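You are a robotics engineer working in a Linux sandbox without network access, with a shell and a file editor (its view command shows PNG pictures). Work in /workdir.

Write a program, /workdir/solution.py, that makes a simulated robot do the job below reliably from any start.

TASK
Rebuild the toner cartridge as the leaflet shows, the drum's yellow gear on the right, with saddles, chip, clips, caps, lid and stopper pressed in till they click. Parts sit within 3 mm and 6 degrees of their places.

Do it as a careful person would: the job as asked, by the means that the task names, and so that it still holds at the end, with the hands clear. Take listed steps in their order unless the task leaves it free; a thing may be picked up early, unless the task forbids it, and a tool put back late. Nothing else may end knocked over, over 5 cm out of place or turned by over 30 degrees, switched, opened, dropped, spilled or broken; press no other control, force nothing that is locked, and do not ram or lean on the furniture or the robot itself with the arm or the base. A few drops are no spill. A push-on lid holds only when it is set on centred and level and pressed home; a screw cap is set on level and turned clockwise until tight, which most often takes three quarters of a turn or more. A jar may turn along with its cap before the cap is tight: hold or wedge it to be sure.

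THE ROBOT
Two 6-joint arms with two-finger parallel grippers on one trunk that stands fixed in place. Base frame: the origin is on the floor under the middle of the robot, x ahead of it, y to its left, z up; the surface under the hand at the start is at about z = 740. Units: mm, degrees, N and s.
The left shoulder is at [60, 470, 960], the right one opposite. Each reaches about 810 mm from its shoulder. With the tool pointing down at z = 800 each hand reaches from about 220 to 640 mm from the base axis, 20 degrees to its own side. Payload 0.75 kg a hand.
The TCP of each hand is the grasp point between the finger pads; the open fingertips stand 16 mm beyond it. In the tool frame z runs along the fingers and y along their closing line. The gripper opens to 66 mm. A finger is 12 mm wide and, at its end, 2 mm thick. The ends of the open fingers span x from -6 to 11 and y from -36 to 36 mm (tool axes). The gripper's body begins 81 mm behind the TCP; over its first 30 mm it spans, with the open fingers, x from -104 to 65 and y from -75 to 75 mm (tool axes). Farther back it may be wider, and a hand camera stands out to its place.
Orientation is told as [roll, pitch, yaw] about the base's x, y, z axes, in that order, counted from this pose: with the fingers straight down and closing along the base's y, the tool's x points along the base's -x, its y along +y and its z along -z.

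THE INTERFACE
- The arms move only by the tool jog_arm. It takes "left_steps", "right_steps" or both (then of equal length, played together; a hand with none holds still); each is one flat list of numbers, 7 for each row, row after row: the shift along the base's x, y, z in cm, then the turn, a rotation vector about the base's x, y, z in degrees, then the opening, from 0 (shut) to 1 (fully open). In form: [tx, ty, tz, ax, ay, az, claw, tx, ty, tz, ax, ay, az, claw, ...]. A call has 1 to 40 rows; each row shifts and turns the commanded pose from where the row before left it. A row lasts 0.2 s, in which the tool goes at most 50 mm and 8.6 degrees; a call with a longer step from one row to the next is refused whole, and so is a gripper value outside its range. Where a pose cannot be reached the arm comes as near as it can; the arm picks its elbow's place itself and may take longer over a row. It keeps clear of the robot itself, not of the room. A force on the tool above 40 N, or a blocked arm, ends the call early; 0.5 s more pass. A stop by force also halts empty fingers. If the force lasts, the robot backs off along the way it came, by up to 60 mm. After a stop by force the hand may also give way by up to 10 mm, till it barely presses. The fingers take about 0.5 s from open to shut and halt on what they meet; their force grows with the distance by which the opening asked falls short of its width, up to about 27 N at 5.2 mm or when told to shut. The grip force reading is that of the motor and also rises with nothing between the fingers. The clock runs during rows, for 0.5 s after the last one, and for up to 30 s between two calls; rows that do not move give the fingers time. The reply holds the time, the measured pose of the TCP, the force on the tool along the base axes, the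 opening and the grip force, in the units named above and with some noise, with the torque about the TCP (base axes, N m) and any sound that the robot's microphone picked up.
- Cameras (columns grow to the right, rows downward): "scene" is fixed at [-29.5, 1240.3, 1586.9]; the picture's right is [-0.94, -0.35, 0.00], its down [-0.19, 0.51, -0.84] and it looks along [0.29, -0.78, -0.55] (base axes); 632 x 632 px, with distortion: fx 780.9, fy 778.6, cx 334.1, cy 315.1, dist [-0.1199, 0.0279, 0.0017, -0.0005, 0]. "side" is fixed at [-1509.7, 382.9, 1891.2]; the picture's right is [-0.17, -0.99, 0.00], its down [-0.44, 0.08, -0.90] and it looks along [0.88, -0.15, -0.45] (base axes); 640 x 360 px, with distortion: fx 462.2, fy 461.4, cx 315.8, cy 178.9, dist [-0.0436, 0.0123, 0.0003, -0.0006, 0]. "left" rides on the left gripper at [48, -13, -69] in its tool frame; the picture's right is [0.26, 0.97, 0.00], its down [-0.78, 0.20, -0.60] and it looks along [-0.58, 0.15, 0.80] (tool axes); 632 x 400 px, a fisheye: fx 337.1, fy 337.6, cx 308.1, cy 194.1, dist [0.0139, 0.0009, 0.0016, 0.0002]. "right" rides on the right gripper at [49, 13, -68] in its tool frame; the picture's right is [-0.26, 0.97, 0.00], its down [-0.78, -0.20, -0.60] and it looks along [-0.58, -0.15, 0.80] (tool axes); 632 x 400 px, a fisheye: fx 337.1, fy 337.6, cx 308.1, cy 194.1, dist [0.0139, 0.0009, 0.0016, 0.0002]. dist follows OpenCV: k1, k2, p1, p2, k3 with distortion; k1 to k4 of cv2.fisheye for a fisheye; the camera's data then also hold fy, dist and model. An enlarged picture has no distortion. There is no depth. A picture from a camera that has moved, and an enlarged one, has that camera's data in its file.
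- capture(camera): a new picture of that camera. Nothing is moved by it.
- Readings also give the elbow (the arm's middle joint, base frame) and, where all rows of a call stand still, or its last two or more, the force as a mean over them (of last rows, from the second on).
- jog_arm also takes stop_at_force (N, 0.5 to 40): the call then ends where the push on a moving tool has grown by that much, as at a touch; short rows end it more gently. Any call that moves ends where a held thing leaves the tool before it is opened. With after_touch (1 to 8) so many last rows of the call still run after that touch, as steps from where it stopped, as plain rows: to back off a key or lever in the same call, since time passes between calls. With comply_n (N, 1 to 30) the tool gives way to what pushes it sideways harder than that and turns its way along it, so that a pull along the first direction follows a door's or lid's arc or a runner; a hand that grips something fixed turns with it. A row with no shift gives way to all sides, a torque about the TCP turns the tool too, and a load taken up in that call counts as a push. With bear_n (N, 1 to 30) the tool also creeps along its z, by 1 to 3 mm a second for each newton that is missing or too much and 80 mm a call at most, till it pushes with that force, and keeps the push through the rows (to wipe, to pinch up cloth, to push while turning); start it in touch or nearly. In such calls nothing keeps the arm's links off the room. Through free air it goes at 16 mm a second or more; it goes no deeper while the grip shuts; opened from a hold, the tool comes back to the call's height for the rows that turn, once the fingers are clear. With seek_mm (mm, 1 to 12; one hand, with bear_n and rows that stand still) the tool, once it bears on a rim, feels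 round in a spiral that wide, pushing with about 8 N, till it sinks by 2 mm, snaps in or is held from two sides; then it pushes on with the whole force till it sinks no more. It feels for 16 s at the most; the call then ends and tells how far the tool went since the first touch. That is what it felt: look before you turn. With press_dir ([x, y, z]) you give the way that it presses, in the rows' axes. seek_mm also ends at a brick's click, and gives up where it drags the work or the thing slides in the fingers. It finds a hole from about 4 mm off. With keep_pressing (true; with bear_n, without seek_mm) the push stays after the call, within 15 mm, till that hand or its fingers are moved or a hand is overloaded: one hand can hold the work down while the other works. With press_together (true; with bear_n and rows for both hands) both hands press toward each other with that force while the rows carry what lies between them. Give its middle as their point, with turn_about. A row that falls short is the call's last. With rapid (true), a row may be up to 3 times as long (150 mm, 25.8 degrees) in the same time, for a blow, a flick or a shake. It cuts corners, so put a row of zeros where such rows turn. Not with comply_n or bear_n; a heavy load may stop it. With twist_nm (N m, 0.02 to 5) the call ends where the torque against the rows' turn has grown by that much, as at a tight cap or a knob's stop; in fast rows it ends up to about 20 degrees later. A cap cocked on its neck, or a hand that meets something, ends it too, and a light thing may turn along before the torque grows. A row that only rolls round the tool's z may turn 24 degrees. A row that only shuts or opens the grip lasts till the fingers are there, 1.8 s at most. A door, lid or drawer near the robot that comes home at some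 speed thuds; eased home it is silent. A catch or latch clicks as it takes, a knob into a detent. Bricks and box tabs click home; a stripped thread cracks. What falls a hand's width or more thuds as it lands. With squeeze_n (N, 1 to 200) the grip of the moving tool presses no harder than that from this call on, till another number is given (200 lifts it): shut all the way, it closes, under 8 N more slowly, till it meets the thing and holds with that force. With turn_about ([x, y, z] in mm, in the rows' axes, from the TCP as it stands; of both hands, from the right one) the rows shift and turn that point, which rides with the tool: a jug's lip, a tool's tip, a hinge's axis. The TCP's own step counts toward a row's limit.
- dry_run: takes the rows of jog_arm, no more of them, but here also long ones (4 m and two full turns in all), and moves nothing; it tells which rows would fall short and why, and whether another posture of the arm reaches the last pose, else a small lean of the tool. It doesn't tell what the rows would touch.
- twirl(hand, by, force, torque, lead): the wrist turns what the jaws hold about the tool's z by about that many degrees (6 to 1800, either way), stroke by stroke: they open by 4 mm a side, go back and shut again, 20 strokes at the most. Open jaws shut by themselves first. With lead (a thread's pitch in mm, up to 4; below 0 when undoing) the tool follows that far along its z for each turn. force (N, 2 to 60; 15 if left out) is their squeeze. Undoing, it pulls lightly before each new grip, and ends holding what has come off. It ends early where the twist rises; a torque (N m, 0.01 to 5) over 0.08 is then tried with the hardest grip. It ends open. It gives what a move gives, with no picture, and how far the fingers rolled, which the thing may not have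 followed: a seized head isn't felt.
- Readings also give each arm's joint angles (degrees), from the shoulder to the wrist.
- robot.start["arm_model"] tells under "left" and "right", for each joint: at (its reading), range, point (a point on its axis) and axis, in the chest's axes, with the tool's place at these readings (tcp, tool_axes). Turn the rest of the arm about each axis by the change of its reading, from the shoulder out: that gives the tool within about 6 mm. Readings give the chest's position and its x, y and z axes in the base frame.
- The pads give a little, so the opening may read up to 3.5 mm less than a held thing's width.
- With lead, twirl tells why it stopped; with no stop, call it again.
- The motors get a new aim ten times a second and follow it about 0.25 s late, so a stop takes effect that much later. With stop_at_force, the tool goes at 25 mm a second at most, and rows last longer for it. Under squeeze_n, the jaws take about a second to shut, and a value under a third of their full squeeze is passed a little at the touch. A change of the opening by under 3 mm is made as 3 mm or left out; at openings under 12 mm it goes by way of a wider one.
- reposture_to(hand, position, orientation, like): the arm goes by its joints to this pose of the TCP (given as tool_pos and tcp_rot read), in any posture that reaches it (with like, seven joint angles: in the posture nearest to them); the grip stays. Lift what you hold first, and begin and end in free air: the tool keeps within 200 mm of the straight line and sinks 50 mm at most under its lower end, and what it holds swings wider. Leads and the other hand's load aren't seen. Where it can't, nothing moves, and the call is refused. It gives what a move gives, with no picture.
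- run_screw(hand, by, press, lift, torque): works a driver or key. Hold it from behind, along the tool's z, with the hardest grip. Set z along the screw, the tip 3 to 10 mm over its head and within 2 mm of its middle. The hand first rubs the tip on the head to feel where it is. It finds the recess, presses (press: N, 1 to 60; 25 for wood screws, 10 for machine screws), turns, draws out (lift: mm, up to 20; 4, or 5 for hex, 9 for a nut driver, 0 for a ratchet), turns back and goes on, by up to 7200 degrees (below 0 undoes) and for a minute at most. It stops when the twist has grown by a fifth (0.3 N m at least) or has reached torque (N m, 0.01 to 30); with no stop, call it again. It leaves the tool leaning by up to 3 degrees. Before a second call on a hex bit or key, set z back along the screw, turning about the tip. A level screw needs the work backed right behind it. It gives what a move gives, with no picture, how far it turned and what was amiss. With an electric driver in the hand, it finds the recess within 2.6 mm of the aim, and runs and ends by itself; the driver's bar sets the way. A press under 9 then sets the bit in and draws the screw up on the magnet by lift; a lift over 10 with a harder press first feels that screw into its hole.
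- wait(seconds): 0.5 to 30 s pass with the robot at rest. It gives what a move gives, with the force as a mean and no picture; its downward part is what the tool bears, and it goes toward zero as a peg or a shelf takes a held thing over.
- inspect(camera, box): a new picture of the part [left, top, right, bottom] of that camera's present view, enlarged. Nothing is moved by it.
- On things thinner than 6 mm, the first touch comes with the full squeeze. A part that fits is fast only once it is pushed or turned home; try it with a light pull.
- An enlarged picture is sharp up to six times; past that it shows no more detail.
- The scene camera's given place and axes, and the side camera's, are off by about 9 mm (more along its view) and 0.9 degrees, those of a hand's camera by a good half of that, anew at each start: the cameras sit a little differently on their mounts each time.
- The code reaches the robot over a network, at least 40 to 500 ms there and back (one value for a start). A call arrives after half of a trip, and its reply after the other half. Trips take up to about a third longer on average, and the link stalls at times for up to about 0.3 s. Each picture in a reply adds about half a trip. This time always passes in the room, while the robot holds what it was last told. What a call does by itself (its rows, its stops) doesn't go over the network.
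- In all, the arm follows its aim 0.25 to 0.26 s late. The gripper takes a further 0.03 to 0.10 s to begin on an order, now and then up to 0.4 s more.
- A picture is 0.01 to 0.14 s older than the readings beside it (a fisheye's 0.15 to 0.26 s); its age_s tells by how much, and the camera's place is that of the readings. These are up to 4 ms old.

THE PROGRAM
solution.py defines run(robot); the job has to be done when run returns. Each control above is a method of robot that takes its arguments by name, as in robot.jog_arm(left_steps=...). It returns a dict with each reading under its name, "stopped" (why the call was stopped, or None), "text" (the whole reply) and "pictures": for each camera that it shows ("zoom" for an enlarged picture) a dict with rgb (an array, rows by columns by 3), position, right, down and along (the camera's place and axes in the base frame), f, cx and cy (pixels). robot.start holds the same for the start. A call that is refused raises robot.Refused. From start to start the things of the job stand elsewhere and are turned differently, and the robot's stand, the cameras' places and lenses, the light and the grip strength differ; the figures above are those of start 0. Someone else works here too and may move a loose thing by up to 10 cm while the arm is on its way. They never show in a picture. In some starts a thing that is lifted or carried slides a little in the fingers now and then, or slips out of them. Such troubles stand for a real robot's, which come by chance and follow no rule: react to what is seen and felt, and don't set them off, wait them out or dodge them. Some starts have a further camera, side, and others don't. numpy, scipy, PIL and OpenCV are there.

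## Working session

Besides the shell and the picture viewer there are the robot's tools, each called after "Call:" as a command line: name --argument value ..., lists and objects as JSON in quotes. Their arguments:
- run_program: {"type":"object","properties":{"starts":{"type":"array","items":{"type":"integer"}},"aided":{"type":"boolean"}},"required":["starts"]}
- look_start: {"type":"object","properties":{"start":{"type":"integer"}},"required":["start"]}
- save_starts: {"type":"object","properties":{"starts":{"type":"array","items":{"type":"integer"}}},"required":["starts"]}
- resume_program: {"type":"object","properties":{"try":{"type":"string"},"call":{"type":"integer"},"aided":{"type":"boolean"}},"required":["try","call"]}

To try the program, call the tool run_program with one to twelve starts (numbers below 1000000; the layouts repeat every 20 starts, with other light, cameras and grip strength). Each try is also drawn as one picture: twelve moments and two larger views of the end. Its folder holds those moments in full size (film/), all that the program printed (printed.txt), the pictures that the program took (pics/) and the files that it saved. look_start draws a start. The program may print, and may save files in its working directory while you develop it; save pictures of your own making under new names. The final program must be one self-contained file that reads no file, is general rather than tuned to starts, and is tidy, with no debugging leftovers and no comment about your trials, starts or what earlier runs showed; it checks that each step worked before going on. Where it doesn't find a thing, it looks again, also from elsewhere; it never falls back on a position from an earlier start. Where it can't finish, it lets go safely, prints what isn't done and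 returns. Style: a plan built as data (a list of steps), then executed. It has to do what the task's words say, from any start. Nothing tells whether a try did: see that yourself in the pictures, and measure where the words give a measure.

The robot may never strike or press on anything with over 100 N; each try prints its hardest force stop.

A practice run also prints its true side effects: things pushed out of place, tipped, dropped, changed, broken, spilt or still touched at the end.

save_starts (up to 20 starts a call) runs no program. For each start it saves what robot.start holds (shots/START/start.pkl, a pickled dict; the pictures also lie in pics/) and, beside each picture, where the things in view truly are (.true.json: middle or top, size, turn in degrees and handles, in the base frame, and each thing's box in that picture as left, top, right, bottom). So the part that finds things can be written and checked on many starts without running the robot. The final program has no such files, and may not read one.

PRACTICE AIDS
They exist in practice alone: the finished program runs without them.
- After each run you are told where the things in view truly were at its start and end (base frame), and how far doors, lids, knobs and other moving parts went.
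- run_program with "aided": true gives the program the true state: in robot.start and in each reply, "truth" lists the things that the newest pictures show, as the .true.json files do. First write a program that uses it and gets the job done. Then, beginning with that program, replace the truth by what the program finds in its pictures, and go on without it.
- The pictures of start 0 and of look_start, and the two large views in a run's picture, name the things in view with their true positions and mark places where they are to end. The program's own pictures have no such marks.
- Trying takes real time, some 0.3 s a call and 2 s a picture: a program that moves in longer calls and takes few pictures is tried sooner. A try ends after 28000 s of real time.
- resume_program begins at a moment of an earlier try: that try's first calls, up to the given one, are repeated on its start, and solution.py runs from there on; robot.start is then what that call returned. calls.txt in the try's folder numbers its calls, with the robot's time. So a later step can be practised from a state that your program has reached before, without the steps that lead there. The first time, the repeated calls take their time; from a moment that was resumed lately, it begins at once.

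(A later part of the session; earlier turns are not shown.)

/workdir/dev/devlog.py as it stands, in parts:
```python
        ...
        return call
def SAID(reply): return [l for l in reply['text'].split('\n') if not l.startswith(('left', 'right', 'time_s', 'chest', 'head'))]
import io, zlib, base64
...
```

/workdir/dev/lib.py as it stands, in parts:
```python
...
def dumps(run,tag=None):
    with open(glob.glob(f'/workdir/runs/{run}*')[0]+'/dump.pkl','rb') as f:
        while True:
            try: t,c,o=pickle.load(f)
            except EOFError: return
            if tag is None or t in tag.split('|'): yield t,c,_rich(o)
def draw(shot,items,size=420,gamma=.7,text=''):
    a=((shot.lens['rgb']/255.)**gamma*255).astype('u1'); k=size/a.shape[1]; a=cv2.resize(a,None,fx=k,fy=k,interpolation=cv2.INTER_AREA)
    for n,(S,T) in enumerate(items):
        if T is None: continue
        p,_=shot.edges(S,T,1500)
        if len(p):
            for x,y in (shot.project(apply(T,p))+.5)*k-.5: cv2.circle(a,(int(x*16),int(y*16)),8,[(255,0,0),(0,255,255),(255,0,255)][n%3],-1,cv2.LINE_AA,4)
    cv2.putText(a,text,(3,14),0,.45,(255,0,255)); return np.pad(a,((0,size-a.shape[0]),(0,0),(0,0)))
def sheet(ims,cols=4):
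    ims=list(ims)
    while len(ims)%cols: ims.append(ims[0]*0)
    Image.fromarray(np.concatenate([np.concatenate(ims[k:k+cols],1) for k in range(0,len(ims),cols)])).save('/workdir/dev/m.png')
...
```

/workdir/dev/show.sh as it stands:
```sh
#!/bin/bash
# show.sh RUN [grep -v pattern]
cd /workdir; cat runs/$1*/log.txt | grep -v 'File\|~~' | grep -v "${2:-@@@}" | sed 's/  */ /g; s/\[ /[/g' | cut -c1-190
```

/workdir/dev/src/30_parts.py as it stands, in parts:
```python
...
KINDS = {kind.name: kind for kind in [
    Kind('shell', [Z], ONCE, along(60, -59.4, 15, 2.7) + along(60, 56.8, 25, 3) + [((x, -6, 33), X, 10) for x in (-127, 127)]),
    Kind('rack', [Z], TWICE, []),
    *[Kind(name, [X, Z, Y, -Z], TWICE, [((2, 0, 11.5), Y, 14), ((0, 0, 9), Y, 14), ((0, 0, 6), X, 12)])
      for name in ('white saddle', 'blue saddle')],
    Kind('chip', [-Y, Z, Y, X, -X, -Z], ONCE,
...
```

Call:
run_program --starts '[40,42,43,44]'

```text
start 40: the program ran to its end; ended at 3360 s after 1005 calls; force stops 0; side effects: none; picture: runs/039_start40/film.png
truly, at the start (base frame, mm): cartridge shell middle [531.0, 76.0, 763.0], turned -92.0 degrees; charge roller middle [326.0, 401.0, 762.0], turned -108.0 degrees; toner auger middle [375.0, 385.0, 763.0], turned -108.0 degrees; developer roller middle [425.0, 369.0, 763.0], turned -108.0 degrees; imaging drum middle [577.0, 350.0, 752.0], turned 63.0 degrees; drum wiper middle [333.0, -227.0, 746.0], turned 117.0 degrees; drum cover middle [602.0, -261.0, 745.0], turned 91.0 degrees; white roller saddle middle [333.0, 179.0, 746.0], turned -5.0 degrees; wiper clip middle [405.0, 7.0, 746.0], turned -111.0 degrees; bearing cap middle [306.0, 88.0, 746.0], turned 177.0 degrees; blue roller saddle middle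 [407.0, 72.0, 746.0], turned -114.0 degrees; wiper clip middle [271.0, -43.0, 746.0], turned -69.0 degrees; bearing cap middle [294.0, 15.0, 746.0], turned -168.0 degrees; counter chip middle [406.0, 145.0, 744.0], turned 63.0 degrees; hopper lid middle [494.0, -241.0, 750.0], turned -86.0 degrees; hopper stopper middle [363.0, 7.0, 750.0], turned 155.0 degrees
truly, at the end (base frame, mm): cartridge shell middle [391.0, 28.0, 763.0], turned -90.0 degrees; charge roller middle [373.0, 28.0, 756.0], turned -90.0 degrees; developer roller middle [404.0, 27.0, 767.0], turned -90.0 degrees; imaging drum middle [383.0, 28.0, 772.0], turned -90.0 degrees; drum wiper middle [356.0, 28.0, 776.0], turned -90.0 degrees; drum cover middle [393.0, 29.0, 790.0], turned 90.0 degrees; wiper clip middle [352.0, -84.0, 779.0], turned -131.0 degrees; bearing cap middle [392.0, 155.0, 790.0], turned 90.0 degrees; blue roller saddle middle [372.0, -80.0, 751.0], turned 90.0 degrees; wiper clip middle [353.0, 140.0, 779.0], turned 134.0 degrees; bearing cap middle [392.0, -100.0, 790.0], turned -90.0 degrees; counter chip middle [332.0, 98.0, 755.0], turned 90.0 degrees; hopper lid middle [440.0, 28.0, 777.0], turned -90.0 degrees; hopper stopper middle [439.0, -57.0, 781.0], turned 150.0 degrees; roller rest middle [401.0, 376.0, 754.0], turned -107.0 degrees
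The cartridge is rebuilt.

start 42: the program ran to its end; ended at 1995 s after 594 calls; force stops 1, the hardest at 42 N; side effects: none; picture: runs/039_start42/film.png
truly, at the start (base frame, mm): cartridge shell middle [539.0, -137.0, 763.0], turned -107.0 degrees; charge roller middle [437.0, 168.0, 762.0], turned -83.0 degrees; toner auger middle [489.0, 174.0, 763.0], turned -83.0 degrees; developer roller middle [540.0, 180.0, 763.0], turned -83.0 degrees; imaging drum middle [635.0, 256.0, 752.0], turned -58.0 degrees; drum wiper middle [327.0, -387.0, 746.0], turned 87.0 degrees; drum cover middle [659.0, -421.0, 745.0], turned 28.0 degrees; white roller saddle middle [331.0, 6.0, 746.0], turned 166.0 degrees; wiper clip middle [352.0, -107.0, 746.0], turned 167.0 degrees; bearing cap middle [311.0, -93.0, 746.0], turned -7.0 degrees; blue roller saddle middle [401.0, -32.0, 747.0], turned -80.0 degrees; wiper clip middle [392.0, -230.0, 746.0], turned 140.0 degrees; bearing cap middle [340.0, -163.0, 746.0], turned -7.0 degrees; counter chip middle [395.0, -87.0, 744.0], turned 68.0 degrees; hopper lid middle [446.0, -470.0, 750.0], turned -83.0 degrees; hopper stopper middle [379.0, -360.0, 750.0], turned -96.0 degrees
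truly, at the end (base frame, mm): cartridge shell middle [389.0, -66.0, 763.0], turned -91.0 degrees; charge roller middle [370.0, -67.0, 756.0], turned 89.0 degrees; toner auger middle [437.0, -67.0, 756.0], turned -91.0 degrees; developer roller middle [402.0, -67.0, 767.0], turned -91.0 degrees; imaging drum middle [381.0, -67.0, 772.0], turned -91.0 degrees; drum wiper middle [327.0, -387.0, 746.0], turned 87.0 degrees; drum cover middle [659.0, -421.0, 745.0], turned 28.0 degrees; white roller saddle middle [372.0, 42.0, 751.0], turned -91.0 degrees; wiper clip middle [305.0, -184.0, 746.0], turned 102.0 degrees; bearing cap middle [311.0, -93.0, 746.0], turned -7.0 degrees; blue roller saddle middle [368.0, -174.0, 751.0], turned 89.0 degrees; wiper clip middle [274.0, -3.0, 746.0], turned 151.0 degrees; bearing cap middle [290.0, 59.0, 750.0], turned -67.0 degrees; counter chip middle [330.0, 5.0, 755.0], turned 89.0 degrees; hopper lid middle [446.0, -470.0, 750.0], turned -83.0 degrees; hopper stopper middle [379.0, -360.0, 750.0], turned -96.0 degrees
Not done: fit the auger, fit the lid, fit the wiper, fit the stopper, fit the cap, fit the cap, fit

start 43: the program ran to its end; ended at 3238 s after 879 calls; force stops 0; side effects: none; picture: runs/039_start43/film.png
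truly, at the start (base frame, mm): cartridge shell middle [531.0, 5.0, 763.0], turned -87.0 degrees; charge roller middle [461.0, 291.0, 762.0], turned -70.0 degrees; toner auger middle [510.0, 309.0, 763.0], turned -70.0 degrees; developer roller middle [559.0, 327.0, 763.0], turned -70.0 degrees; imaging drum middle [608.0, 344.0, 768.0], turned -70.0 degrees; drum wiper middle [404.0, -422.0, 746.0], turned 106.0 degrees; drum cover middle [693.0, -427.0, 745.0], turned 119.0 degrees; white roller saddle middle [353.0, 20.0, 746.0], turned -63.0 degrees; wiper clip middle [403.0, -63.0, 746.0], turned -89.0 degrees; bearing cap middle [314.0, 129.0, 746.0], turned -42.0 degrees; blue roller saddle middle [428.0, 136.0, 747.0], turned -103.0 degrees; wiper clip middle [419.0, -99.0, 746.0], turned -146.0 degrees; bearing cap middle [363.0, -97.0, 746.0], turned -8.0 degrees; counter chip middle [389.0, 31.0, 751.0], turned -97.0 degrees; hopper lid middle [510.0, -310.0, 750.0], turned -90.0 degrees; hopper stopper middle [442.0, -266.0, 750.0], turned 72.0 degrees
truly, at the end (base frame, mm): cartridge shell middle [418.0, -1.0, 763.0], turned -89.0 degrees; charge roller middle [400.0, -1.0, 756.0], turned 91.0 degrees; toner auger middle [467.0, 1.0, 756.0], turned -89.0 degrees; developer roller middle [432.0, -1.0, 767.0], turned 91.0 degrees; imaging drum middle [411.0, -1.0, 772.0], turned -89.0 degrees; drum wiper middle [404.0, -422.0, 746.0], turned 106.0 degrees; drum cover middle [693.0, -427.0, 745.0], turned 119.0 degrees; wiper clip middle [370.0, -183.0, 746.0], turned -75.0 degrees; bearing cap middle [337.0, 68.0, 746.0], turned 6.0 degrees; blue roller saddle middle [402.0, -109.0, 751.0], turned 91.0 degrees; wiper clip middle [325.0, -62.0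, 746.0], turned 165.0 degrees; bearing cap middle [325.0, -137.0, 746.0], turned 0.0 degrees; hopper lid middle [510.0, -310.0, 750.0], turned -90.0 degrees; hopper stopper middle [442.0, -266.0, 750.0], turned 72.0 degrees; roller rest middle [536.0, 319.0, 754.0], turned -70.0 degrees
Not done: fit the auger, fit the lid, fit the wiper, fit the stopper, fit the cap, fit the cap, fit

start 44: the program ran to its end; ended at 2315 s after 641 calls; force stops 0; side effects: none; picture: runs/039_start44/film.png
truly, at the start (base frame, mm): cartridge shell middle [548.0, -11.0, 763.0], turned -90.0 degrees; charge roller middle [445.0, 256.0, 762.0], turned -69.0 degrees; toner auger middle [494.0, 274.0, 763.0], turned -69.0 degrees; developer roller middle [543.0, 292.0, 763.0], turned -69.0 degrees; imaging drum middle [591.0, 311.0, 768.0], turned -69.0 degrees; drum wiper middle [421.0, -317.0, 746.0], turned -96.0 degrees; drum cover middle [704.0, -394.0, 745.0], turned -138.0 degrees; white roller saddle middle [430.0, 85.0, 746.0], turned -15.0 degrees; wiper clip middle [425.0, -26.0, 746.0], turned -22.0 degrees; bearing cap middle [344.0, 110.0, 746.0], turned -43.0 degrees; blue roller saddle middle [388.0, 33.0, 746.0], turned -7.0 degrees; wiper clip middle [445.0, -107.0, 746.0], turned 63.0 degrees; bearing cap middle [394.0, -104.0, 746.0], turned -85.0 degrees; counter chip middle [372.0, -11.0, 744.0], turned -129.0 degrees; hopper lid middle [497.0, -297.0, 750.0], turned 84.0 degrees; hopper stopper middle [354.0, -185.0, 750.0], turned -89.0 degrees
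truly, at the end (base frame, mm): cartridge shell middle [418.0, 17.0, 763.0], turned -88.0 degrees; charge roller middle [400.0, 15.0, 756.0], turned 92.0 degrees; toner auger middle [467.0, 18.0, 756.0], turned -88.0 degrees; developer roller middle [431.0, 17.0, 767.0], turned 92.0 degrees; imaging drum middle [410.0, 16.0, 772.0], turned -88.0 degrees; drum wiper middle [421.0, -317.0, 746.0], turned -96.0 degrees; drum cover middle [704.0, -394.0, 745.0], turned -138.0 degrees; white roller saddle middle [396.0, 124.0, 751.0], turned -88.0 degrees; wiper clip middle [579.0, -194.0, 746.0], turned 34.0 degrees; bearing cap middle [322.0, 138.0, 746.0], turned 0.0 degrees; blue roller saddle middle [404.0, -92.0, 751.0], turned 93.0 degrees; wiper clip middle [355.0, -271.0, 746.0], turned 90.0 degrees; bearing cap middle [322.0, -75.0, 746.0], turned 0.0 degrees; counter chip middle [356.0, 85.0, 755.0], turned 91.0 degrees; hopper lid middle [497.0, -297.0, 750.0], turned 84.0 degrees; hopper stopper middle [354.0, -185.0, 750.0], turned -89.0 degrees
Not done: fit the auger, fit the lid, fit the wiper, fit the stopper, fit the cap, fit the cap, fit
```

```bash
cd /workdir; for s in 40 42 43 44; do echo == $s; grep -a 'TROUBLE\|CRASH\|seated\|SAID' runs/039_start$s/log.txt | grep -v 'heard: snap.\]$' | sed 's/  */ /g' | cut -c1-150; done
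```

```text
== 40
[361] TROUBLE fit the chip: the fingers missed the chip
[549] seated 0.88 [-0.29 0.23 0.25 -0.29 0.33 -0.13]
[587] seated 0.75 [ 1.11 -0.03 -0.04 1.11 -0.3 0.39]
[624] seated 0.95 [ 0.69 -0.55 -0.25 0.69 -0.34 -0.05]
[656] seated 0.64 [0.23 0.34 0.28 0.23 0.08 0.21]
[725] seated 0.75 [-0.3 -0.15 -0.12 -0.3 0.37 -0.38]
[795] TROUBLE fit the cap: the cap is not where it was
[886] SAID ['heard: pop']
[999] seated 0.98 [-0.84 0.73 -1.41 -0.85 0.35 -0.16]
== 42
[258] TROUBLE fit the chip: the fingers met something beside the shell
[361] SAID ['stops so far: 1, the hardest at 42 N', 'stopped in row 3 (right hand): the force on the tool passed its limit at 42 N (the readings are f
[361] TROUBLE fit the blue saddle: the right arm was stopped: stopped in row 3 (right hand): the force on the tool passed its limit at 42 N (the readi
[362] SAID ['stops so far: 1, the hardest at 42 N']
[363] SAID ['stops so far: 1, the hardest at 42 N']
[364] SAID ['stops so far: 1, the hardest at 42 N']
[365] SAID ['stops so far: 1, the hardest at 42 N']
[367] SAID ['stops so far: 1, the hardest at 42 N']
[368] SAID ['stops so far: 1, the hardest at 42 N']
[369] SAID ['stops so far: 1, the hardest at 42 N']
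[370] SAID ['stops so far: 1, the hardest at 42 N']
[371] SAID ['stops so far: 1, the hardest at 42 N']
[372] SAID ['stops so far: 1, the hardest at 42 N']
[374] SAID ['stops so far: 1, the hardest at 42 N']
[376] SAID ['stops so far: 1, the hardest at 42 N']
[377] SAID ['stops so far: 1, the hardest at 42 N']
[378] SAID ['stops so far: 1, the hardest at 42 N']
[379] SAID ['stops so far: 1, the hardest at 42 N']
[381] SAID ['stops so far: 1, the hardest at 42 N']
[383] SAID ['stops so far: 1, the hardest at 42 N']
[385] SAID ['stops so far: 1, the hardest at 42 N']
[386] SAID ['stops so far: 1, the hardest at 42 N']
[387] SAID ['stops so far: 1, the hardest at 42 N']
[388] SAID ['stops so far: 1, the hardest at 42 N']
[389] SAID ['stops so far: 1, the hardest at 42 N']
[390] SAID ['stops so far: 1, the hardest at 42 N']
[391] SAID ['stops so far: 1, the hardest at 42 N']
[392] SAID ['stops so far: 1, the hardest at 42 N']
[393] SAID ['stops so far: 1, the hardest at 42 N']
[394] SAID ['stops so far: 1, the hardest at 42 N']
[395] SAID ['stops so far: 1, the hardest at 42 N']
[396] SAID ['stops so far: 1, the hardest at 42 N']
[397] SAID ['stops so far: 1, the hardest at 42 N']
[398] SAID ['stops so far: 1, the hardest at 42 N']
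[399] SAID ['stops so far: 1, the hardest at 42 N']
[400] SAID ['stops so far: 1, the hardest at 42 N']
[401] SAID ['stops so far: 1, the hardest at 42 N']
[402] SAID ['heard: snap', 'stops so far: 1, the hardest at 42 N']
[403] SAID ['stops so far: 1, the hardest at 42 N']
[404] SAID ['stops so far: 1, the hardest at 42 N']
[405] SAID ['stops so far: 1, the hardest at 42 N']
[406] SAID ['stops so far: 1, the hardest at 42 N']
[407] SAID ['stops so far: 1, the hardest at 42 N']
[409] SAID ['stops so far: 1, the hardest at 42 N']
[410] SAID ['stops so far: 1, the hardest at 42 N']
[411] SAID ['stops so far: 1, the hardest at 42 N']
[412] SAID ['stops so far: 1, the hardest at 42 N']
[414] SAID ['stops so far: 1, the hardest at 42 N']
[415] SAID ['stops so far: 1, the hardest at 42 N']
[416] SAID ['stops so far: 1, the hardest at 42 N']
[417] SAID ['stops so far: 1, the hardest at 42 N']
[418] SAID ['stops so far: 1, the hardest at 42 N']
[419] SAID ['stops so far: 1, the hardest at 42 N']
[420] SAID ['stops so far: 1, the hardest at 42 N']
[422] SAID ['stops so far: 1, the hardest at 42 N']
[423] SAID ['stops so far: 1, the hardest at 42 N']
[425] SAID ['stops so far: 1, the hardest at 42 N']
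[426] SAID ['stops so far: 1, the hardest at 42 N']
[427] SAID ['stops so far: 1, the hardest at 42 N']
[430] SAID ['stops so far: 1, the hardest at 42 N']
[431] SAID ['stops so far: 1, the hardest at 42 N']
[432] SAID ['stops so far: 1, the hardest at 42 N']
[433] SAID ['stops so far: 1, the hardest at 42 N']
[434] SAID ['stops so far: 1, the hardest at 42 N']
[435] SAID ['stops so far: 1, the hardest at 42 N']
[436] SAID ['stops so far: 1, the hardest at 42 N']
[439] SAID ['stops so far: 1, the hardest at 42 N']
[440] SAID ['stops so far: 1, the hardest at 42 N']
[441] SAID ['stops so far: 1, the hardest at 42 N']
[443] seated 0.94 [ 1.18 -0.33 0.16 1.18 -0.46 -0.13]
[444] SAID ['stops so far: 1, the hardest at 42 N']
[446] SAID ['stops so far: 1, the hardest at 42 N']
[447] SAID ['stops so far: 1, the hardest at 42 N']
[448] SAID ['stops so far: 1, the hardest at 42 N']
[449] SAID ['stops so far: 1, the hardest at 42 N']
[451] SAID ['stops so far: 1, the hardest at 42 N']
[452] SAID ['stops so far: 1, the hardest at 42 N']
[453] SAID ['stops so far: 1, the hardest at 42 N']
[454] SAID ['stops so far: 1, the hardest at 42 N']
[455] SAID ['stops so far: 1, the hardest at 42 N']
[456] SAID ['stops so far: 1, the hardest at 42 N']
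[457] SAID ['stops so far: 1, the hardest at 42 N']
[458] SAID ['stops so far: 1, the hardest at 42 N']
[459] SAID ['stops so far: 1, the hardest at 42 N']
[461] SAID ['stops so far: 1, the hardest at 42 N']
[462] SAID ['stops so far: 1, the hardest at 42 N']
[463] SAID ['stops so far: 1, the hardest at 42 N']
[464] SAID ['stops so far: 1, the hardest at 42 N']
[466] SAID ['stops so far: 1, the hardest at 42 N']
[467] SAID ['stops so far: 1, the hardest at 42 N']
[468] SAID ['stops so far: 1, the hardest at 42 N']
[469] SAID ['stops so far: 1, the hardest at 42 N']
[471] SAID ['stops so far: 1, the hardest at 42 N']
[473] SAID ['stops so far: 1, the hardest at 42 N']
[474] SAID ['stops so far: 1, the hardest at 42 N']
[475] SAID ['stops so far: 1, the hardest at 42 N']
[478] SAID ['stops so far: 1, the hardest at 42 N']
[479] SAID ['stops so far: 1, the hardest at 42 N']
[480] SAID ['stops so far: 1, the hardest at 42 N']
[481] SAID ['stops so far: 1, the hardest at 42 N']
[482] SAID ['stops so far: 1, the hardest at 42 N']
[483] SAID ['stops so far: 1, the hardest at 42 N']
[484] SAID ['stops so far: 1, the hardest at 42 N']
[487] SAID ['stops so far: 1, the hardest at 42 N']
[488] SAID ['stops so far: 1, the hardest at 42 N']
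[489] SAID ['stops so far: 1, the hardest at 42 N']
[491] seated 0.64 [ 0.01 -0.38 -0.21 0.01 -0.16 0.23]
[492] SAID ['stops so far: 1, the hardest at 42 N']
[494] SAID ['stops so far: 1, the hardest at 42 N']
[495] SAID ['stops so far: 1, the hardest at 42 N']
[496] SAID ['stops so far: 1, the hardest at 42 N']
[497] SAID ['stops so far: 1, the hardest at 42 N']
[499] SAID ['stops so far: 1, the hardest at 42 N']
[500] SAID ['stops so far: 1, the hardest at 42 N']
[501] SAID ['stops so far: 1, the hardest at 42 N']
[502] SAID ['stops so far: 1, the hardest at 42 N']
[503] SAID ['stops so far: 1, the hardest at 42 N']
[505] SAID ['stops so far: 1, the hardest at 42 N']
[506] SAID ['stops so far: 1, the hardest at 42 N']
[508] SAID ['stops so far: 1, the hardest at 42 N']
[509] SAID ['stops so far: 1, the hardest at 42 N']
[510] SAID ['stops so far: 1, the hardest at 42 N']
[513] SAID ['stops so far: 1, the hardest at 42 N']
[514] SAID ['stops so far: 1, the hardest at 42 N']
[515] SAID ['stops so far: 1, the hardest at 42 N']
[516] SAID ['stops so far: 1, the hardest at 42 N']
[517] SAID ['stops so far: 1, the hardest at 42 N']
[518] SAID ['stops so far: 1, the hardest at 42 N']
[519] SAID ['stops so far: 1, the hardest at 42 N']
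[522] SAID ['stops so far: 1, the hardest at 42 N']
[523] SAID ['stops so far: 1, the hardest at 42 N']
[524] SAID ['stops so far: 1, the hardest at 42 N']
[526] seated 0.93 [ 0.79 0.51 0.18 0.79 -0.01 -0.17]
[527] SAID ['stops so far: 1, the hardest at 42 N']
[528] SAID ['stops so far: 1, the hardest at 42 N']
[530] SAID ['stops so far: 1, the hardest at 42 N']
[531] SAID ['stops so far: 1, the hardest at 42 N']
[532] SAID ['stops so far: 1, the hardest at 42 N']
[534] SAID ['stops so far: 1, the hardest at 42 N']
[535] SAID ['stops so far: 1, the hardest at 42 N']
[536] SAID ['stops so far: 1, the hardest at 42 N']
[537] SAID ['stops so far: 1, the hardest at 42 N']
[539] SAID ['stops so far: 1, the hardest at 42 N']
[540] SAID ['stops so far: 1, the hardest at 42 N']
[542] SAID ['stops so far: 1, the hardest at 42 N']
[543] SAID ['stops so far: 1, the hardest at 42 N']
[544] SAID ['stops so far: 1, the hardest at 42 N']
[547] SAID ['stops so far: 1, the hardest at 42 N']
[548] SAID ['stops so far: 1, the hardest at 42 N']
[549] SAID ['stops so far: 1, the hardest at 42 N']
[550] SAID ['stops so far: 1, the hardest at 42 N']
[551] SAID ['stops so far: 1, the hardest at 42 N']
[552] SAID ['stops so far: 1, the hardest at 42 N']
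[555] SAID ['stops so far: 1, the hardest at 42 N']
[556] SAID ['stops so far: 1, the hardest at 42 N']
[557] SAID ['stops so far: 1, the hardest at 42 N']
[559] seated 0.61 [ 0.42 0.46 1.01 0.38 -0.51 -3.05]
[559] TROUBLE fit the auger: the auger has not sunk into its seat
[560] SAID ['stops so far: 1, the hardest at 42 N']
[561] SAID ['stops so far: 1, the hardest at 42 N']
[562] SAID ['stops so far: 1, the hardest at 42 N']
[563] SAID ['stops so far: 1, the hardest at 42 N']
[564] TROUBLE fit the auger: no grasp takes the auger from where it lies to its place
[565] SAID ['stops so far: 1, the hardest at 42 N']
[566] SAID ['stops so far: 1, the hardest at 42 N']
[567] SAID ['stops so far: 1, the hardest at 42 N']
[568] TROUBLE fit the auger: no grasp takes the auger from where it lies to its place
[569] SAID ['stops so far: 1, the hardest at 42 N']
[570] SAID ['stops so far: 1, the hardest at 42 N']
[571] SAID ['stops so far: 1, the hardest at 42 N']
[572] TROUBLE fit the auger: no grasp takes the auger from where it lies to its place
[573] SAID ['stops so far: 1, the hardest at 42 N']
[574] SAID ['stops so far: 1, the hardest at 42 N']
[575] SAID ['stops so far: 1, the hardest at 42 N']
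[576] TROUBLE fit the auger: no grasp takes the auger from where it lies to its place
[577] SAID ['stops so far: 1, the hardest at 42 N']
[578] SAID ['stops so far: 1, the hardest at 42 N']
[579] SAID ['stops so far: 1, the hardest at 42 N']
[580] TROUBLE fit the auger: no grasp takes the auger from where it lies to its place
[581] SAID ['stops so far: 1, the hardest at 42 N']
[582] SAID ['stops so far: 1, the hardest at 42 N']
[583] SAID ['stops so far: 1, the hardest at 42 N']
[584] TROUBLE fit the auger: no grasp takes the auger from where it lies to its place
[585] SAID ['stops so far: 1, the hardest at 42 N']
[586] SAID ['stops so far: 1, the hardest at 42 N']
[587] SAID ['stops so far: 1, the hardest at 42 N']
[588] TROUBLE fit the auger: no grasp takes the auger from where it lies to its place
[589] SAID ['stops so far: 1, the hardest at 42 N']
[590] SAID ['stops so far: 1, the hardest at 42 N']
[591] SAID ['stops so far: 1, the hardest at 42 N']
[592] SAID ['stops so far: 1, the hardest at 42 N']
[593] SAID ['stops so far: 1, the hardest at 42 N']
[594] SAID ['stops so far: 1, the hardest at 42 N']
[594] TROUBLE Not done: fit the auger, fit the lid, fit the wiper, fit the stopper, fit the cap, fit the cap, fit the clip, fit the clip, fit the cove
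== 43
[415] seated 0.88 [-0.41 -0. 0.45 -0.41 -0.38 -0.39]
[448] seated 0.71 [ 1.1 -0.41 0.48 1.1 -0.44 0.89]
[482] seated 0.85 [ 0.38 0.3 0.31 0.38 0.63 -0.31]
[519] seated 0.39 [ 1.34 0.17 1.35 0.98 0.93 14.75]
[519] TROUBLE fit the auger: the auger has not sunk into its seat
[541] TROUBLE fit the auger: the fingers missed the auger
[562] TROUBLE fit the auger: the fingers missed the auger
[654] TROUBLE fit the auger: the auger is nowhere to be seen
[708] TROUBLE fit the auger: the auger is nowhere to be seen
[764] TROUBLE fit the auger: the auger is nowhere to be seen
[822] TROUBLE fit the auger: the auger is nowhere to be seen
[875] TROUBLE fit the auger: the auger is nowhere to be seen
[879] TROUBLE Not done: fit the auger, fit the lid, fit the wiper, fit the stopper, fit the cap, fit the cap, fit the clip, fit the clip, fit the cove
== 44
[469] seated 0.95 [ 0.41 0.38 -0.34 0.41 0.19 -0.36]
[506] seated 0.78 [ 0.78 -0.16 0.45 0.78 -0.13 0.26]
[541] seated 0.91 [ 0.78 0.39 0.01 0.78 0.45 -0.32]
[575] TROUBLE fit the auger: the shell is not where it was
[579] SAID ['heard: thud']
[610] TROUBLE fit the auger: no grasp takes the auger from where it lies to its place
[615] TROUBLE fit the auger: no grasp takes the auger from where it lies to its place
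[619] TROUBLE fit the auger: no grasp takes the auger from where it lies to its place
[623] TROUBLE fit the auger: no grasp takes the auger from where it lies to its place
[627] TROUBLE fit the auger: no grasp takes the auger from where it lies to its place
[631] TROUBLE fit the auger: no grasp takes the auger from where it lies to its place
[635] TROUBLE fit the auger: no grasp takes the auger from where it lies to its place
[641] TROUBLE Not done: fit the auger, fit the lid, fit the wiper, fit the stopper, fit the cap, fit the cap, fit the clip, fit the clip, fit the cove
```

```bash
cd /workdir; export OMP_NUM_THREADS=1; sed -i "s/'chest', 'head'))\]/'chest', 'head', 'stops so far'))]/" dev/devlog.py; sed -i "s/grep -v 'File\\\\|~~'/grep -av 'File\\\\|~~\\\\|SAID ..stops so'/" dev/show.sh; cat dev/show.sh; for a in "42 540 559" "43 500 519" "44 555 582"; do set -- $a; echo == $1; dev/show.sh 039_start$1 'approach' | awk -F'[][]' -v a=$2 -v b=$3 '$2>=a && $2<=b' | cut -c1-150; done; cat > /tmp/c2.py <<'E'
exec(open('/workdir/dev/lib.py').read())
ims=[]
for run,cs in (('039_start42',(559,)),('039_start43',(519,)),('039_start44',(575,))):
    for t,c,o in dumps(run,'shell'):
        if c in cs:
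            for n,shot,a,b in o:
                S=max((x.solid for x in shot.screens),key=lambda S:len(S.pieces))
                ims+=[draw(shot,[(S,b)],700,text=run)]
sheet(ims[:6],2)
E
python3 /tmp/c2.py
```

```text
#!/bin/bash
# show.sh RUN [grep -v pattern]
cd /workdir; cat runs/$1*/log.txt | grep -av 'File\|~~\|SAID ..stops so' | grep -v "${2:-@@@}" | sed 's/  */ /g; s/\[ /[/g' | cut -c1-190
== 42
[541] fits [0.66 0.66 0.66]
[541] shell [-0.95 -0.37 0.62 0.03 0.04 -0.32]
[541] fits [0.72]
[541] in hand auger 0.72 [0.52 0.04 -0.38 -0.08 -0. 0.07] 12.6
[541] joint 0.64 0.71 [-0.88 -0.38 0.76 0.01 0.05 -0.3 ]
[544] observer True
[546] fits [0.67 0.6 0.68]
[546] fits [0.68 0.67 0.68]
[546] shell [0.14 0.14 0.46 0. -0.06 0.06] [0.9 0.88 -0.43 -0.01 -0.02 0.38]
[546] fits [0.66]
[546] in hand auger 0.66 [-0.72 0.12 -0.56 -0.06 0.47 0.09] 12.6
[546] joint 0.68 0.65 [0.25 0.18 0.53 -0.02 -0.08 0.12]
[550] down (0, 0) [0.53 -0.21 9.34 0.53 0.33 9.99]
[554] fits [0.67 0.3 0.56]
[554] fits [0.66 0.64 0.67]
[554] shell [-0.01 -0.15 -0.07 -0.03 -0. -0. ] [0.45 0.2 -0.73 -0.04 -0.02 0.26]
[554] fits [0.65]
[554] in hand auger 0.65 [-0.29 0.13 0.33 0.02 -0.03 0.09] 12.6
[554] joint 0.67 0.66 [-0.01 -0.09 -0.06 -0.07 0.02 0.04]
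[554] rests [-0.56 -0.8 5.66 -0.56 -0.24 5.58]
[559] fits [0.68 0.68 0.28]
[559] fits [0.68 0.67 0.29]
[559] shell [-0.98 0.67 0.06 -0.01 0.03 0.37] [-0.41 0.79 -0.63 0. -0.02 0.64]
[559] fits [0.59 0.52 0.5 0.47 0.48 0.4 0.38 0.36 0.3 ]
[559] joint 0.68 0.61 [-0.97 0.72 0.06 -0.03 0.04 0.39]
[559] seated 0.61 [0.42 0.46 1.01 0.38 -0.51 -3.05]
[559] TROUBLE fit the auger: the auger has not sunk into its seat
== 43
[502] observer True
[504] fits [0.61 0.47 0.6 ]
[504] fits [0.61 0.62 0.38]
[504] shell [0.46 -0.17 -0.03 -0.01 -0.07 0.06] [0.5 -1. -0.08 -0.02 -0. 0.16]
[504] fits [0.6]
[504] in hand auger 0.6 [-0.06 0.06 -0.27 0.07 0.18 0.05] 12.5
[504] joint 0.61 0.6 [0.49 -0.17 -0.02 -0.01 -0.12 0.07]
[510] down (0, 0) [3.5 0.69 7.81 3.49 -0.5 9.58]
[514] fits [0.74 0.74 0.25]
[514] fits [0.62 0.61 0.38]
[514] shell [-0.1 -0.08 0.1 -0. -0.01 -0.08] [-0.23 -0.87 -0.14 0.01 0. 0.16]
[514] fits [0.63]
[514] in hand auger 0.63 [-1.2 0.02 1.28 0.06 -1.14 0.03] 12.5
[514] joint 0.64 0.68 [0.01 -0.01 0.16 -0.04 -0.01 -0. ]
[514] rests [1.92 -0.04 6.71 1.88 -0.46 2.36]
[519] fits [0.37 0.68 0.48]
[519] fits [0.41 0.34 0.41]
[519] shell [-2.3 1.23 0.16 0.02 0.03 0.37] [-0.77 -0.27 0.12 0.04 0.07 0.28]
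[519] fits [0.35 0.38 0.47 0.33 0.33 0.33 0.32 0.34 0.35]
[519] joint 0.64 0.39 [-2.13 1.31 0.16 -0.02 0.07 0.5 ]
[519] seated 0.39 [1.34 0.17 1.35 0.98 0.93 14.75]
[519] TROUBLE fit the auger: the auger has not sunk into its seat
== 44
[556] fits [0.74]
[556] in hand auger 0.74 [0.02 0.6 -0.87 -0.12 -1.46 0.29] 12.5
[559] fits [0.83 0.51 0.81]
[559] shell [0.25 -0.25 0.47 0.06 -0.07 -0.01]
[559] fits [0.74]
[559] in hand auger 0.74 [0.02 0.13 -0.35 -0.07 -0.67 0.38] 12.5
[559] joint 0.82 0.74 [0.33 -0.24 0.59 0.09 -0.14 0. ]
[561] observer True
[563] fits [0.74 0.75 0.77]
[563] fits [0.6 0.58 0.61]
[563] shell [-0.07 -0.37 -0.12 0.03 -0.11 -0.23] [-1.9 0.57 -0.44 0.12 -0. 0.16]
[563] fits [0.44]
[563] in hand auger 0.44 [0.2 -0.4 -1.18 0.24 -0.03 -0.14] 12.5
[563] joint 0.7 0.46 [-0.05 -0.32 -0.2 0.08 -0.16 -0.21]
[567] down (0, 0) [0.18 0.89 6.65 0.18 1.1 7.09]
[570] fits [0.75 0.74 0.73]
[570] fits [0.55 0.57 0.55]
[570] shell [0.46 0.06 0.25 0.02 -0.02 0.16] [-1.4 1.02 -0.44 0.14 0.03 0.28]
[570] fits [0.71]
[570] in hand auger 0.71 [2.38 -0.07 0.28 -0.15 2.07 -0.49] 12.5
[570] joint 0.64 0.68 [0.53 0.12 0.24 0.06 -0.04 0.21]
[570] rests [2.86 0.06 1.3 2.65 1.14 11.55]
[575] fits [0.25 0.2 0.19]
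[575] fits [0.24 0.3 0.32]
[575] shell [0.09 0.05 -0.12 -0.01 -0.01 -0.13] [-0.55 6.11 -0.07 0.02 0.01 -0.21]
[575] fits [0.32 0.24 0.24 0.27 0.35 0.23 0.27 0.31 0.19]
[575] joint 0.3 0.34 [0.15 0.1 -0.36 -0.02 -0.02 -0.15]
[575] TROUBLE fit the auger: the shell is not where it was
[578] STEP 8 fit the auger
[579] SAID ['heard: thud']
[580] find shell 0.73 [-3.35 18.87 0.35 0.25 -0.32 2.4 ]
[582] matches [0.26 0.17]
[582] matches [0.28 0.17]
[582] recognise auger 0.35 0.35 [463.53 7.97 756.86] [-0. 0.01 1. ] 86
```

View /workdir/dev/m.png

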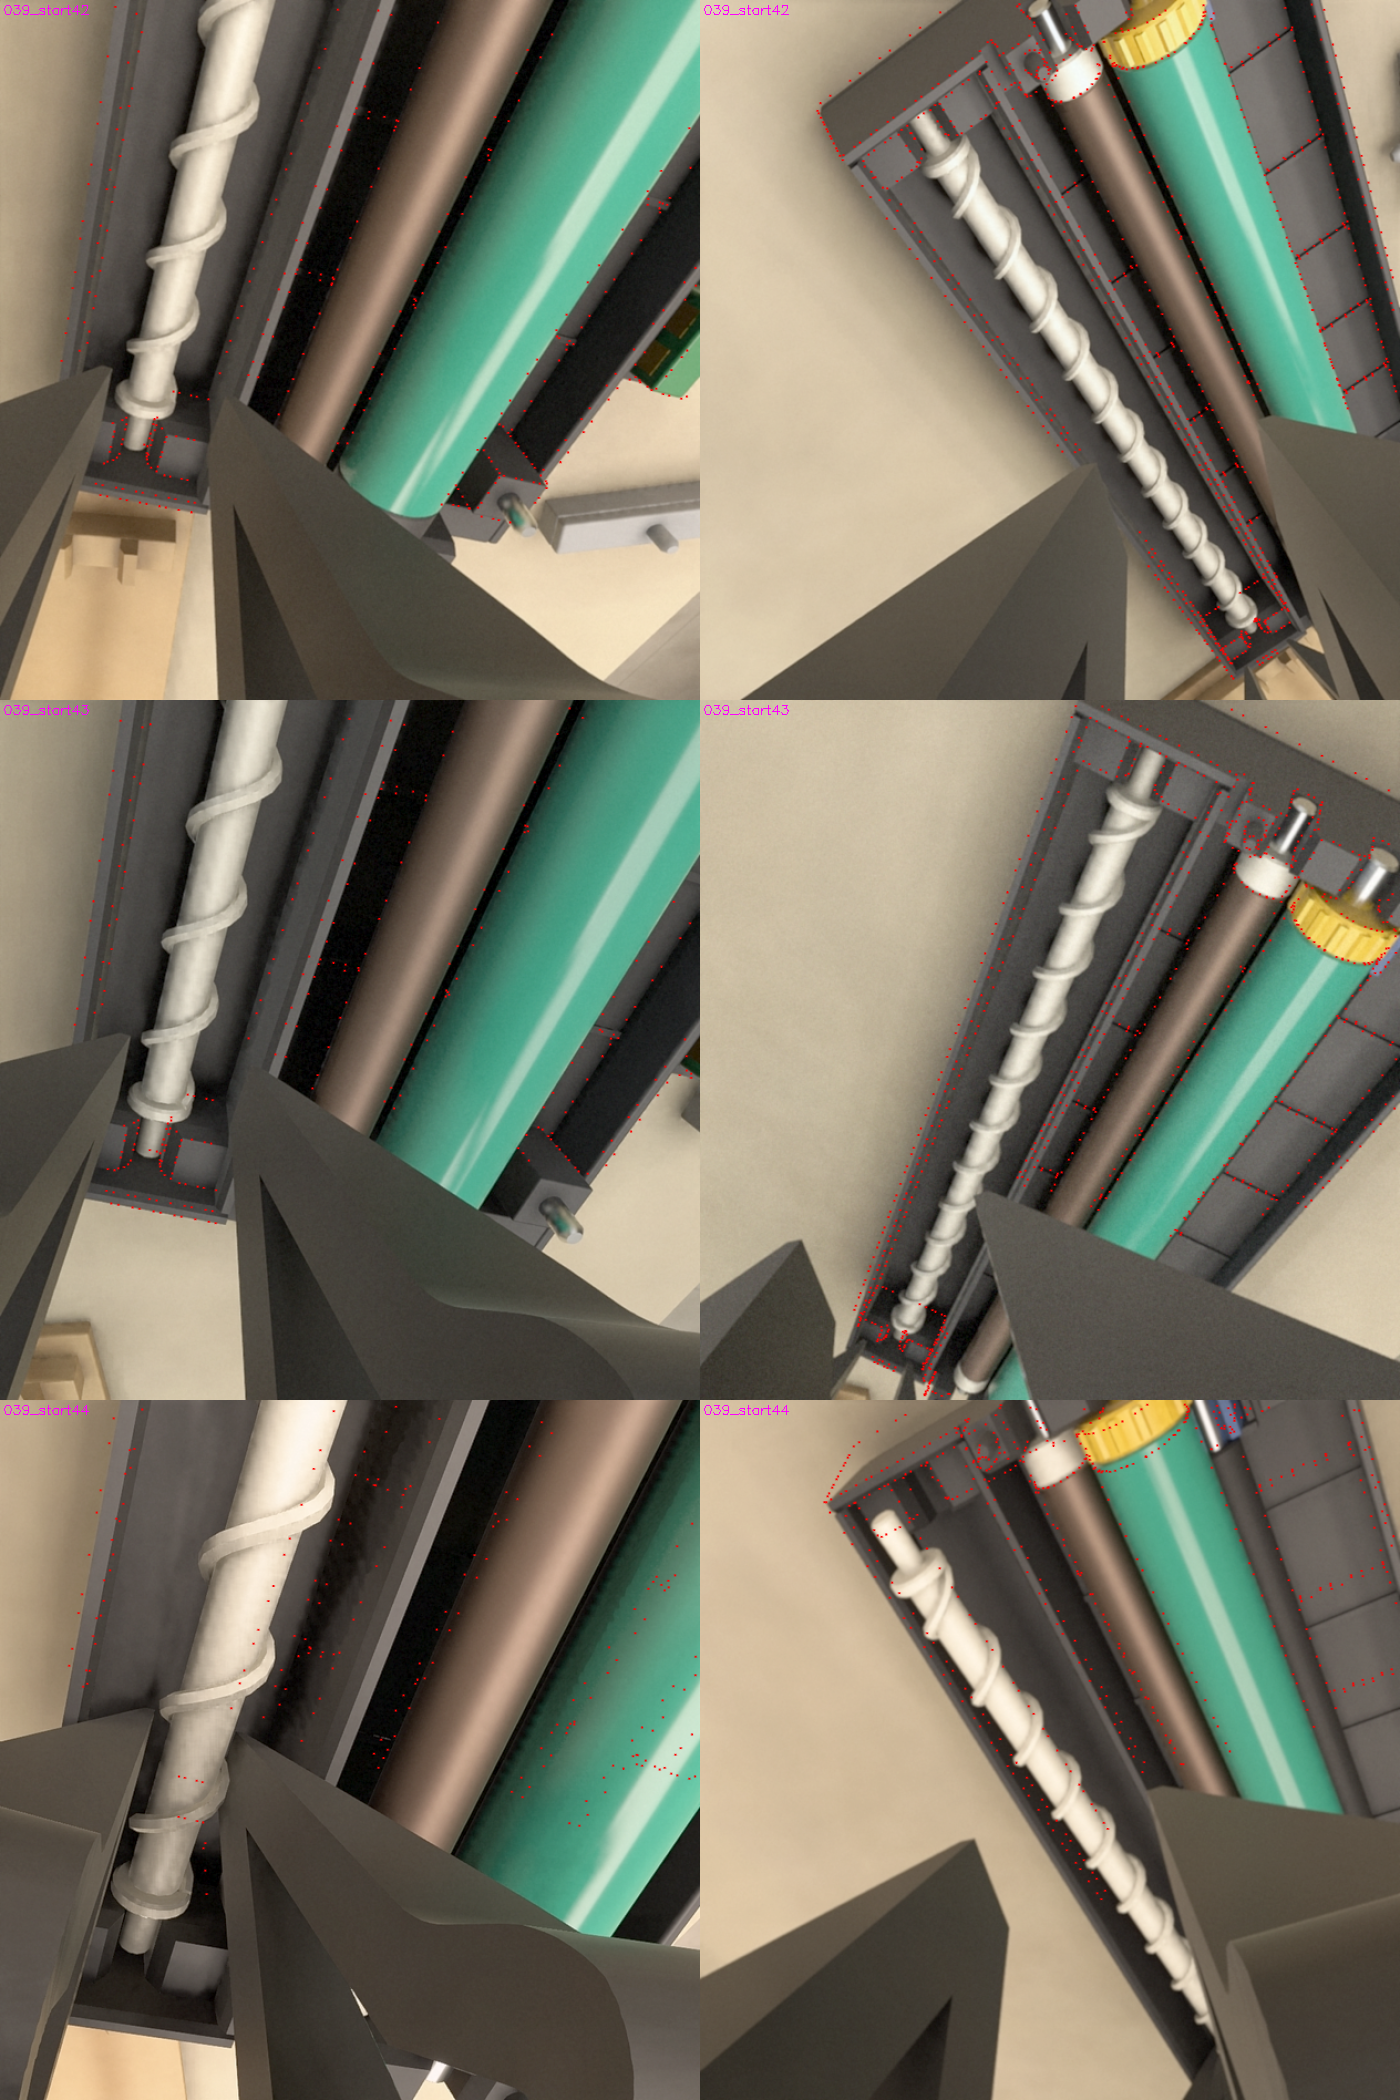

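```bash
cd /workdir; export OMP_NUM_THREADS=1; for a in "40 345 362" "40 775 800" "40 866 892" "42 248 268" "42 346 363"; do set -- $a; echo == $1; dev/show.sh 039_start$1 'fits\|matches\|  shell\|workplace' | awk -F'[][]' -v a=$2 -v b=$3 '$2>=a && $2<=b' | cut -c1-160; done; cat > /tmp/c2.py <<'E'
exec(open('/workdir/dev/lib.py').read())
ims=[]
for run,lo,hi in (('039_start40',340,361),('039_start40',775,795),('039_start42',250,258),('039_start42',355,361)):
    for t,c,o in dumps(run,'recognise|hand'):
        if lo<=c<=hi:
            n,shot,a,b=o[0] if t=='hand' else o
            ims+=[draw(shot,[(KINDS[n].solid,b)],420,text=run[-2:]+' %d'%c)]
sheet(ims[:12],4)
E
python3 /tmp/c2.py
```

```text
== 40
[347] approach 4 0.5
[348] down (0, 0) [0.33 0.8 5.98 0.33 0.8 5.98]
[349] press 4 [-0.73 1.32 -1.51] [-2.2 3.2 5.1] 19.0
[350] press 8 [-0.64 1.35 -1.61] [-3.2 4.1 10.8] 19.0
[351] press 12 [-0.6 1.33 -1.71] [-3. 3.4 15.5] 19.0
[352] press 16 [-0.5 1.33 -1.71] [-2.8 2.6 18.9] 19.0
[353] press 20 [-0.5 1.33 -1.71] [-0.9 0.8 23.1] 19.0
[354] press 24 [-0.5 1.33 -1.81] [-2.5 2.5 25.9] 19.0
[355] pressed False [-0.82 0.15 4.26 -0.82 0.15 4.26]
[357] approach 1 0.72
[361] TROUBLE fit the chip: the fingers missed the chip
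== 40
[776] observer True
[778] in hand cap 0.75 [-0.08 -0.04 0.24 0.18 -0.65 0.05] 51.2
[778] joint 0.71 0.75 [0.64 0.21 -0.09 0.04 -0.05 0.14]
[781] approach 3 0.11
[782] down (0, 0) [-0.02 0.42 3.78 -0.02 0.42 3.78]
[783] press 4 [0.26 0.38 -2.92] [-4.2 0.5 6.7] 51.2
[784] SAID ['heard: snap']
[784] press 8 [0.68 0. -4.13] [-6. 3.3 14. ] 51.2
[785] pressed True [0.12 1.15 -0.14 0.12 1.15 -0.14]
[791] find shell 0.65 [-1.48 -0.56 1.24 0.02 0.4 -0.33]
[791] STATE 13
[791] STEP 13 fit the cap
[791] plan cap 5.25 R(305,16,up0)0°w52=0.1 R(371,-146,up0)0°w52=0.2 R(371,-146,up0)38°w52=1.1 R(392,-98,up2)52°w52=2.4
[795] last look cap 0.06 [10.93 6.75 0.09 -0. 0. 1.39]
[795] TROUBLE fit the cap: the cap is not where it was
[798] STEP 13 fit the cap
[800] find shell 0.64 [-0.36 -0.18 0.79 0.14 0.4 -0.02]
== 40
[866] close in 0.05 [-0.58 0.51 -0.29]
[867] gripped 51.5 52 [1.03 0.3 -0.04 0.12 -0.31 -0.54]
[869] in hand cap 0.89 [-1.71 -0.07 -0.21 0.34 0.6 -0.2 ] 51.5
[873] in hand cap 0.64 [0.45 -0.05 -0.56 -0.17 0.95 0.02] 51.5
[873] joint 0.73 0.64 [0.09 0.75 1.26 0.09 0.03 -0.05]
[876] observer True
[878] in hand cap 0.67 [-0.46 -0.06 0.84 0.18 -1.98 -0.02] 51.5
[878] joint 0.69 0.68 [-0.04 -0.39 0.24 -0.06 0.04 -0.02]
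[881] approach 3 0.16
[882] down (0, 0) [0.54 -0.42 3.77 0.54 -0.42 3.77]
[883] press 4 [0.33 -0.06 -2.44] [-1.1 1.3 3.7] 51.5
[884] press 8 [0.31 -0.07 -3.37] [-3.6 -2.5 9.6] 51.5
[885] SAID ['heard: snap']
[885] press 12 [0.37 0.12 -4.25] [-2.7 -2.4 16.1] 51.5
[886] SAID ['heard: pop']
[886] pressed False [0.39 -0.28 -0.39 0.39 -0.28 -0.39]
[887] SAID ['heard: snap']
[891] approach 4 0.77
[892] higher [0.58 -0.19 2.42 0.01 0. 0. ] 51.5
== 42
[248] close in 1.31 [1.61 0.06 1.31]
[254] last look shell 1.15 [0.65 0.32 0.52 -0.04 -0. -0.11]
[254] take shell right 14.7 [0.68 0.44 0.51 -0.04 -0. -0.11]
[256] approach 2 0.56
[257] close in 4.04 [0.69 2.16 4.04]
[258] TROUBLE fit the chip: the fingers met something beside the shell
[261] STEP 2 fit the chip
[263] find shell 0.67 [-0.26 0.19 -0.02 0.05 -0.04 0.24]
[265] last look shell 1.03 [0.68 0.01 0.03 -0.11 -0.05 -0.01]
[265] take shell right 14.7 [0.67 0.07 -0.05 -0.11 -0.05 -0.01]
[266] approach 1 0.81
[267] close in -1.53 [-0.57 -1.34 -1.73]
[268] gripped 2.4 2.7 [0.43 -0.47 -1.75 -0.26 0.12 -0.12]
== 42
[346] in hand blue saddle 0.98 [0.13 -0.02 -0.04 -0.17 0.06 -0.08] 12.9
[348] in hand blue saddle 0.87 [0.17 -0.04 0.82 -0.04 4.09 -0.18] 12.9
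[348] joint 0.7 0.86 [0.62 0.32 -0.51 -0.05 -0.06 0. ]
[349] observer False
[350] in hand blue saddle 0.78 [0.12 0.03 -0.28 -0.22 -0. 0.16] 12.9
[350] joint 0.69 0.78 [-0.44 0.09 0.34 -0.12 -0.01 0.13]
[353] approach 3 0.41
[354] down (0, 0) [0.16 0.1 2.85 0.16 0.1 2.85]
[355] press 4 [0.4 -0.44 -0.6 ] [-6.3 -7.1 7.6] 12.9
[356] press 8 [0.61 -0.44 -0.7 ] [-3.3 -3.8 13.6] 12.9
[357] press 12 [0.71 -0.34 -0.71] [-3.1 -1.9 19.3] 12.9
[358] press 16 [0.88 -0.34 -0.71] [-0.9 0.6 24.4] 12.9
[359] press 20 [1.08 -0.24 -0.92] [-7.2 -8. 28. ] 12.9
[360] press 24 [1.41 -0.09 -1.12] [-2. -0.4 33.1] 12.9
[361] TROUBLE fit the blue saddle: the right arm was stopped: stopped in row 3 (right hand): the force on the tool passed its limit at 42 N (the readings are fr
```

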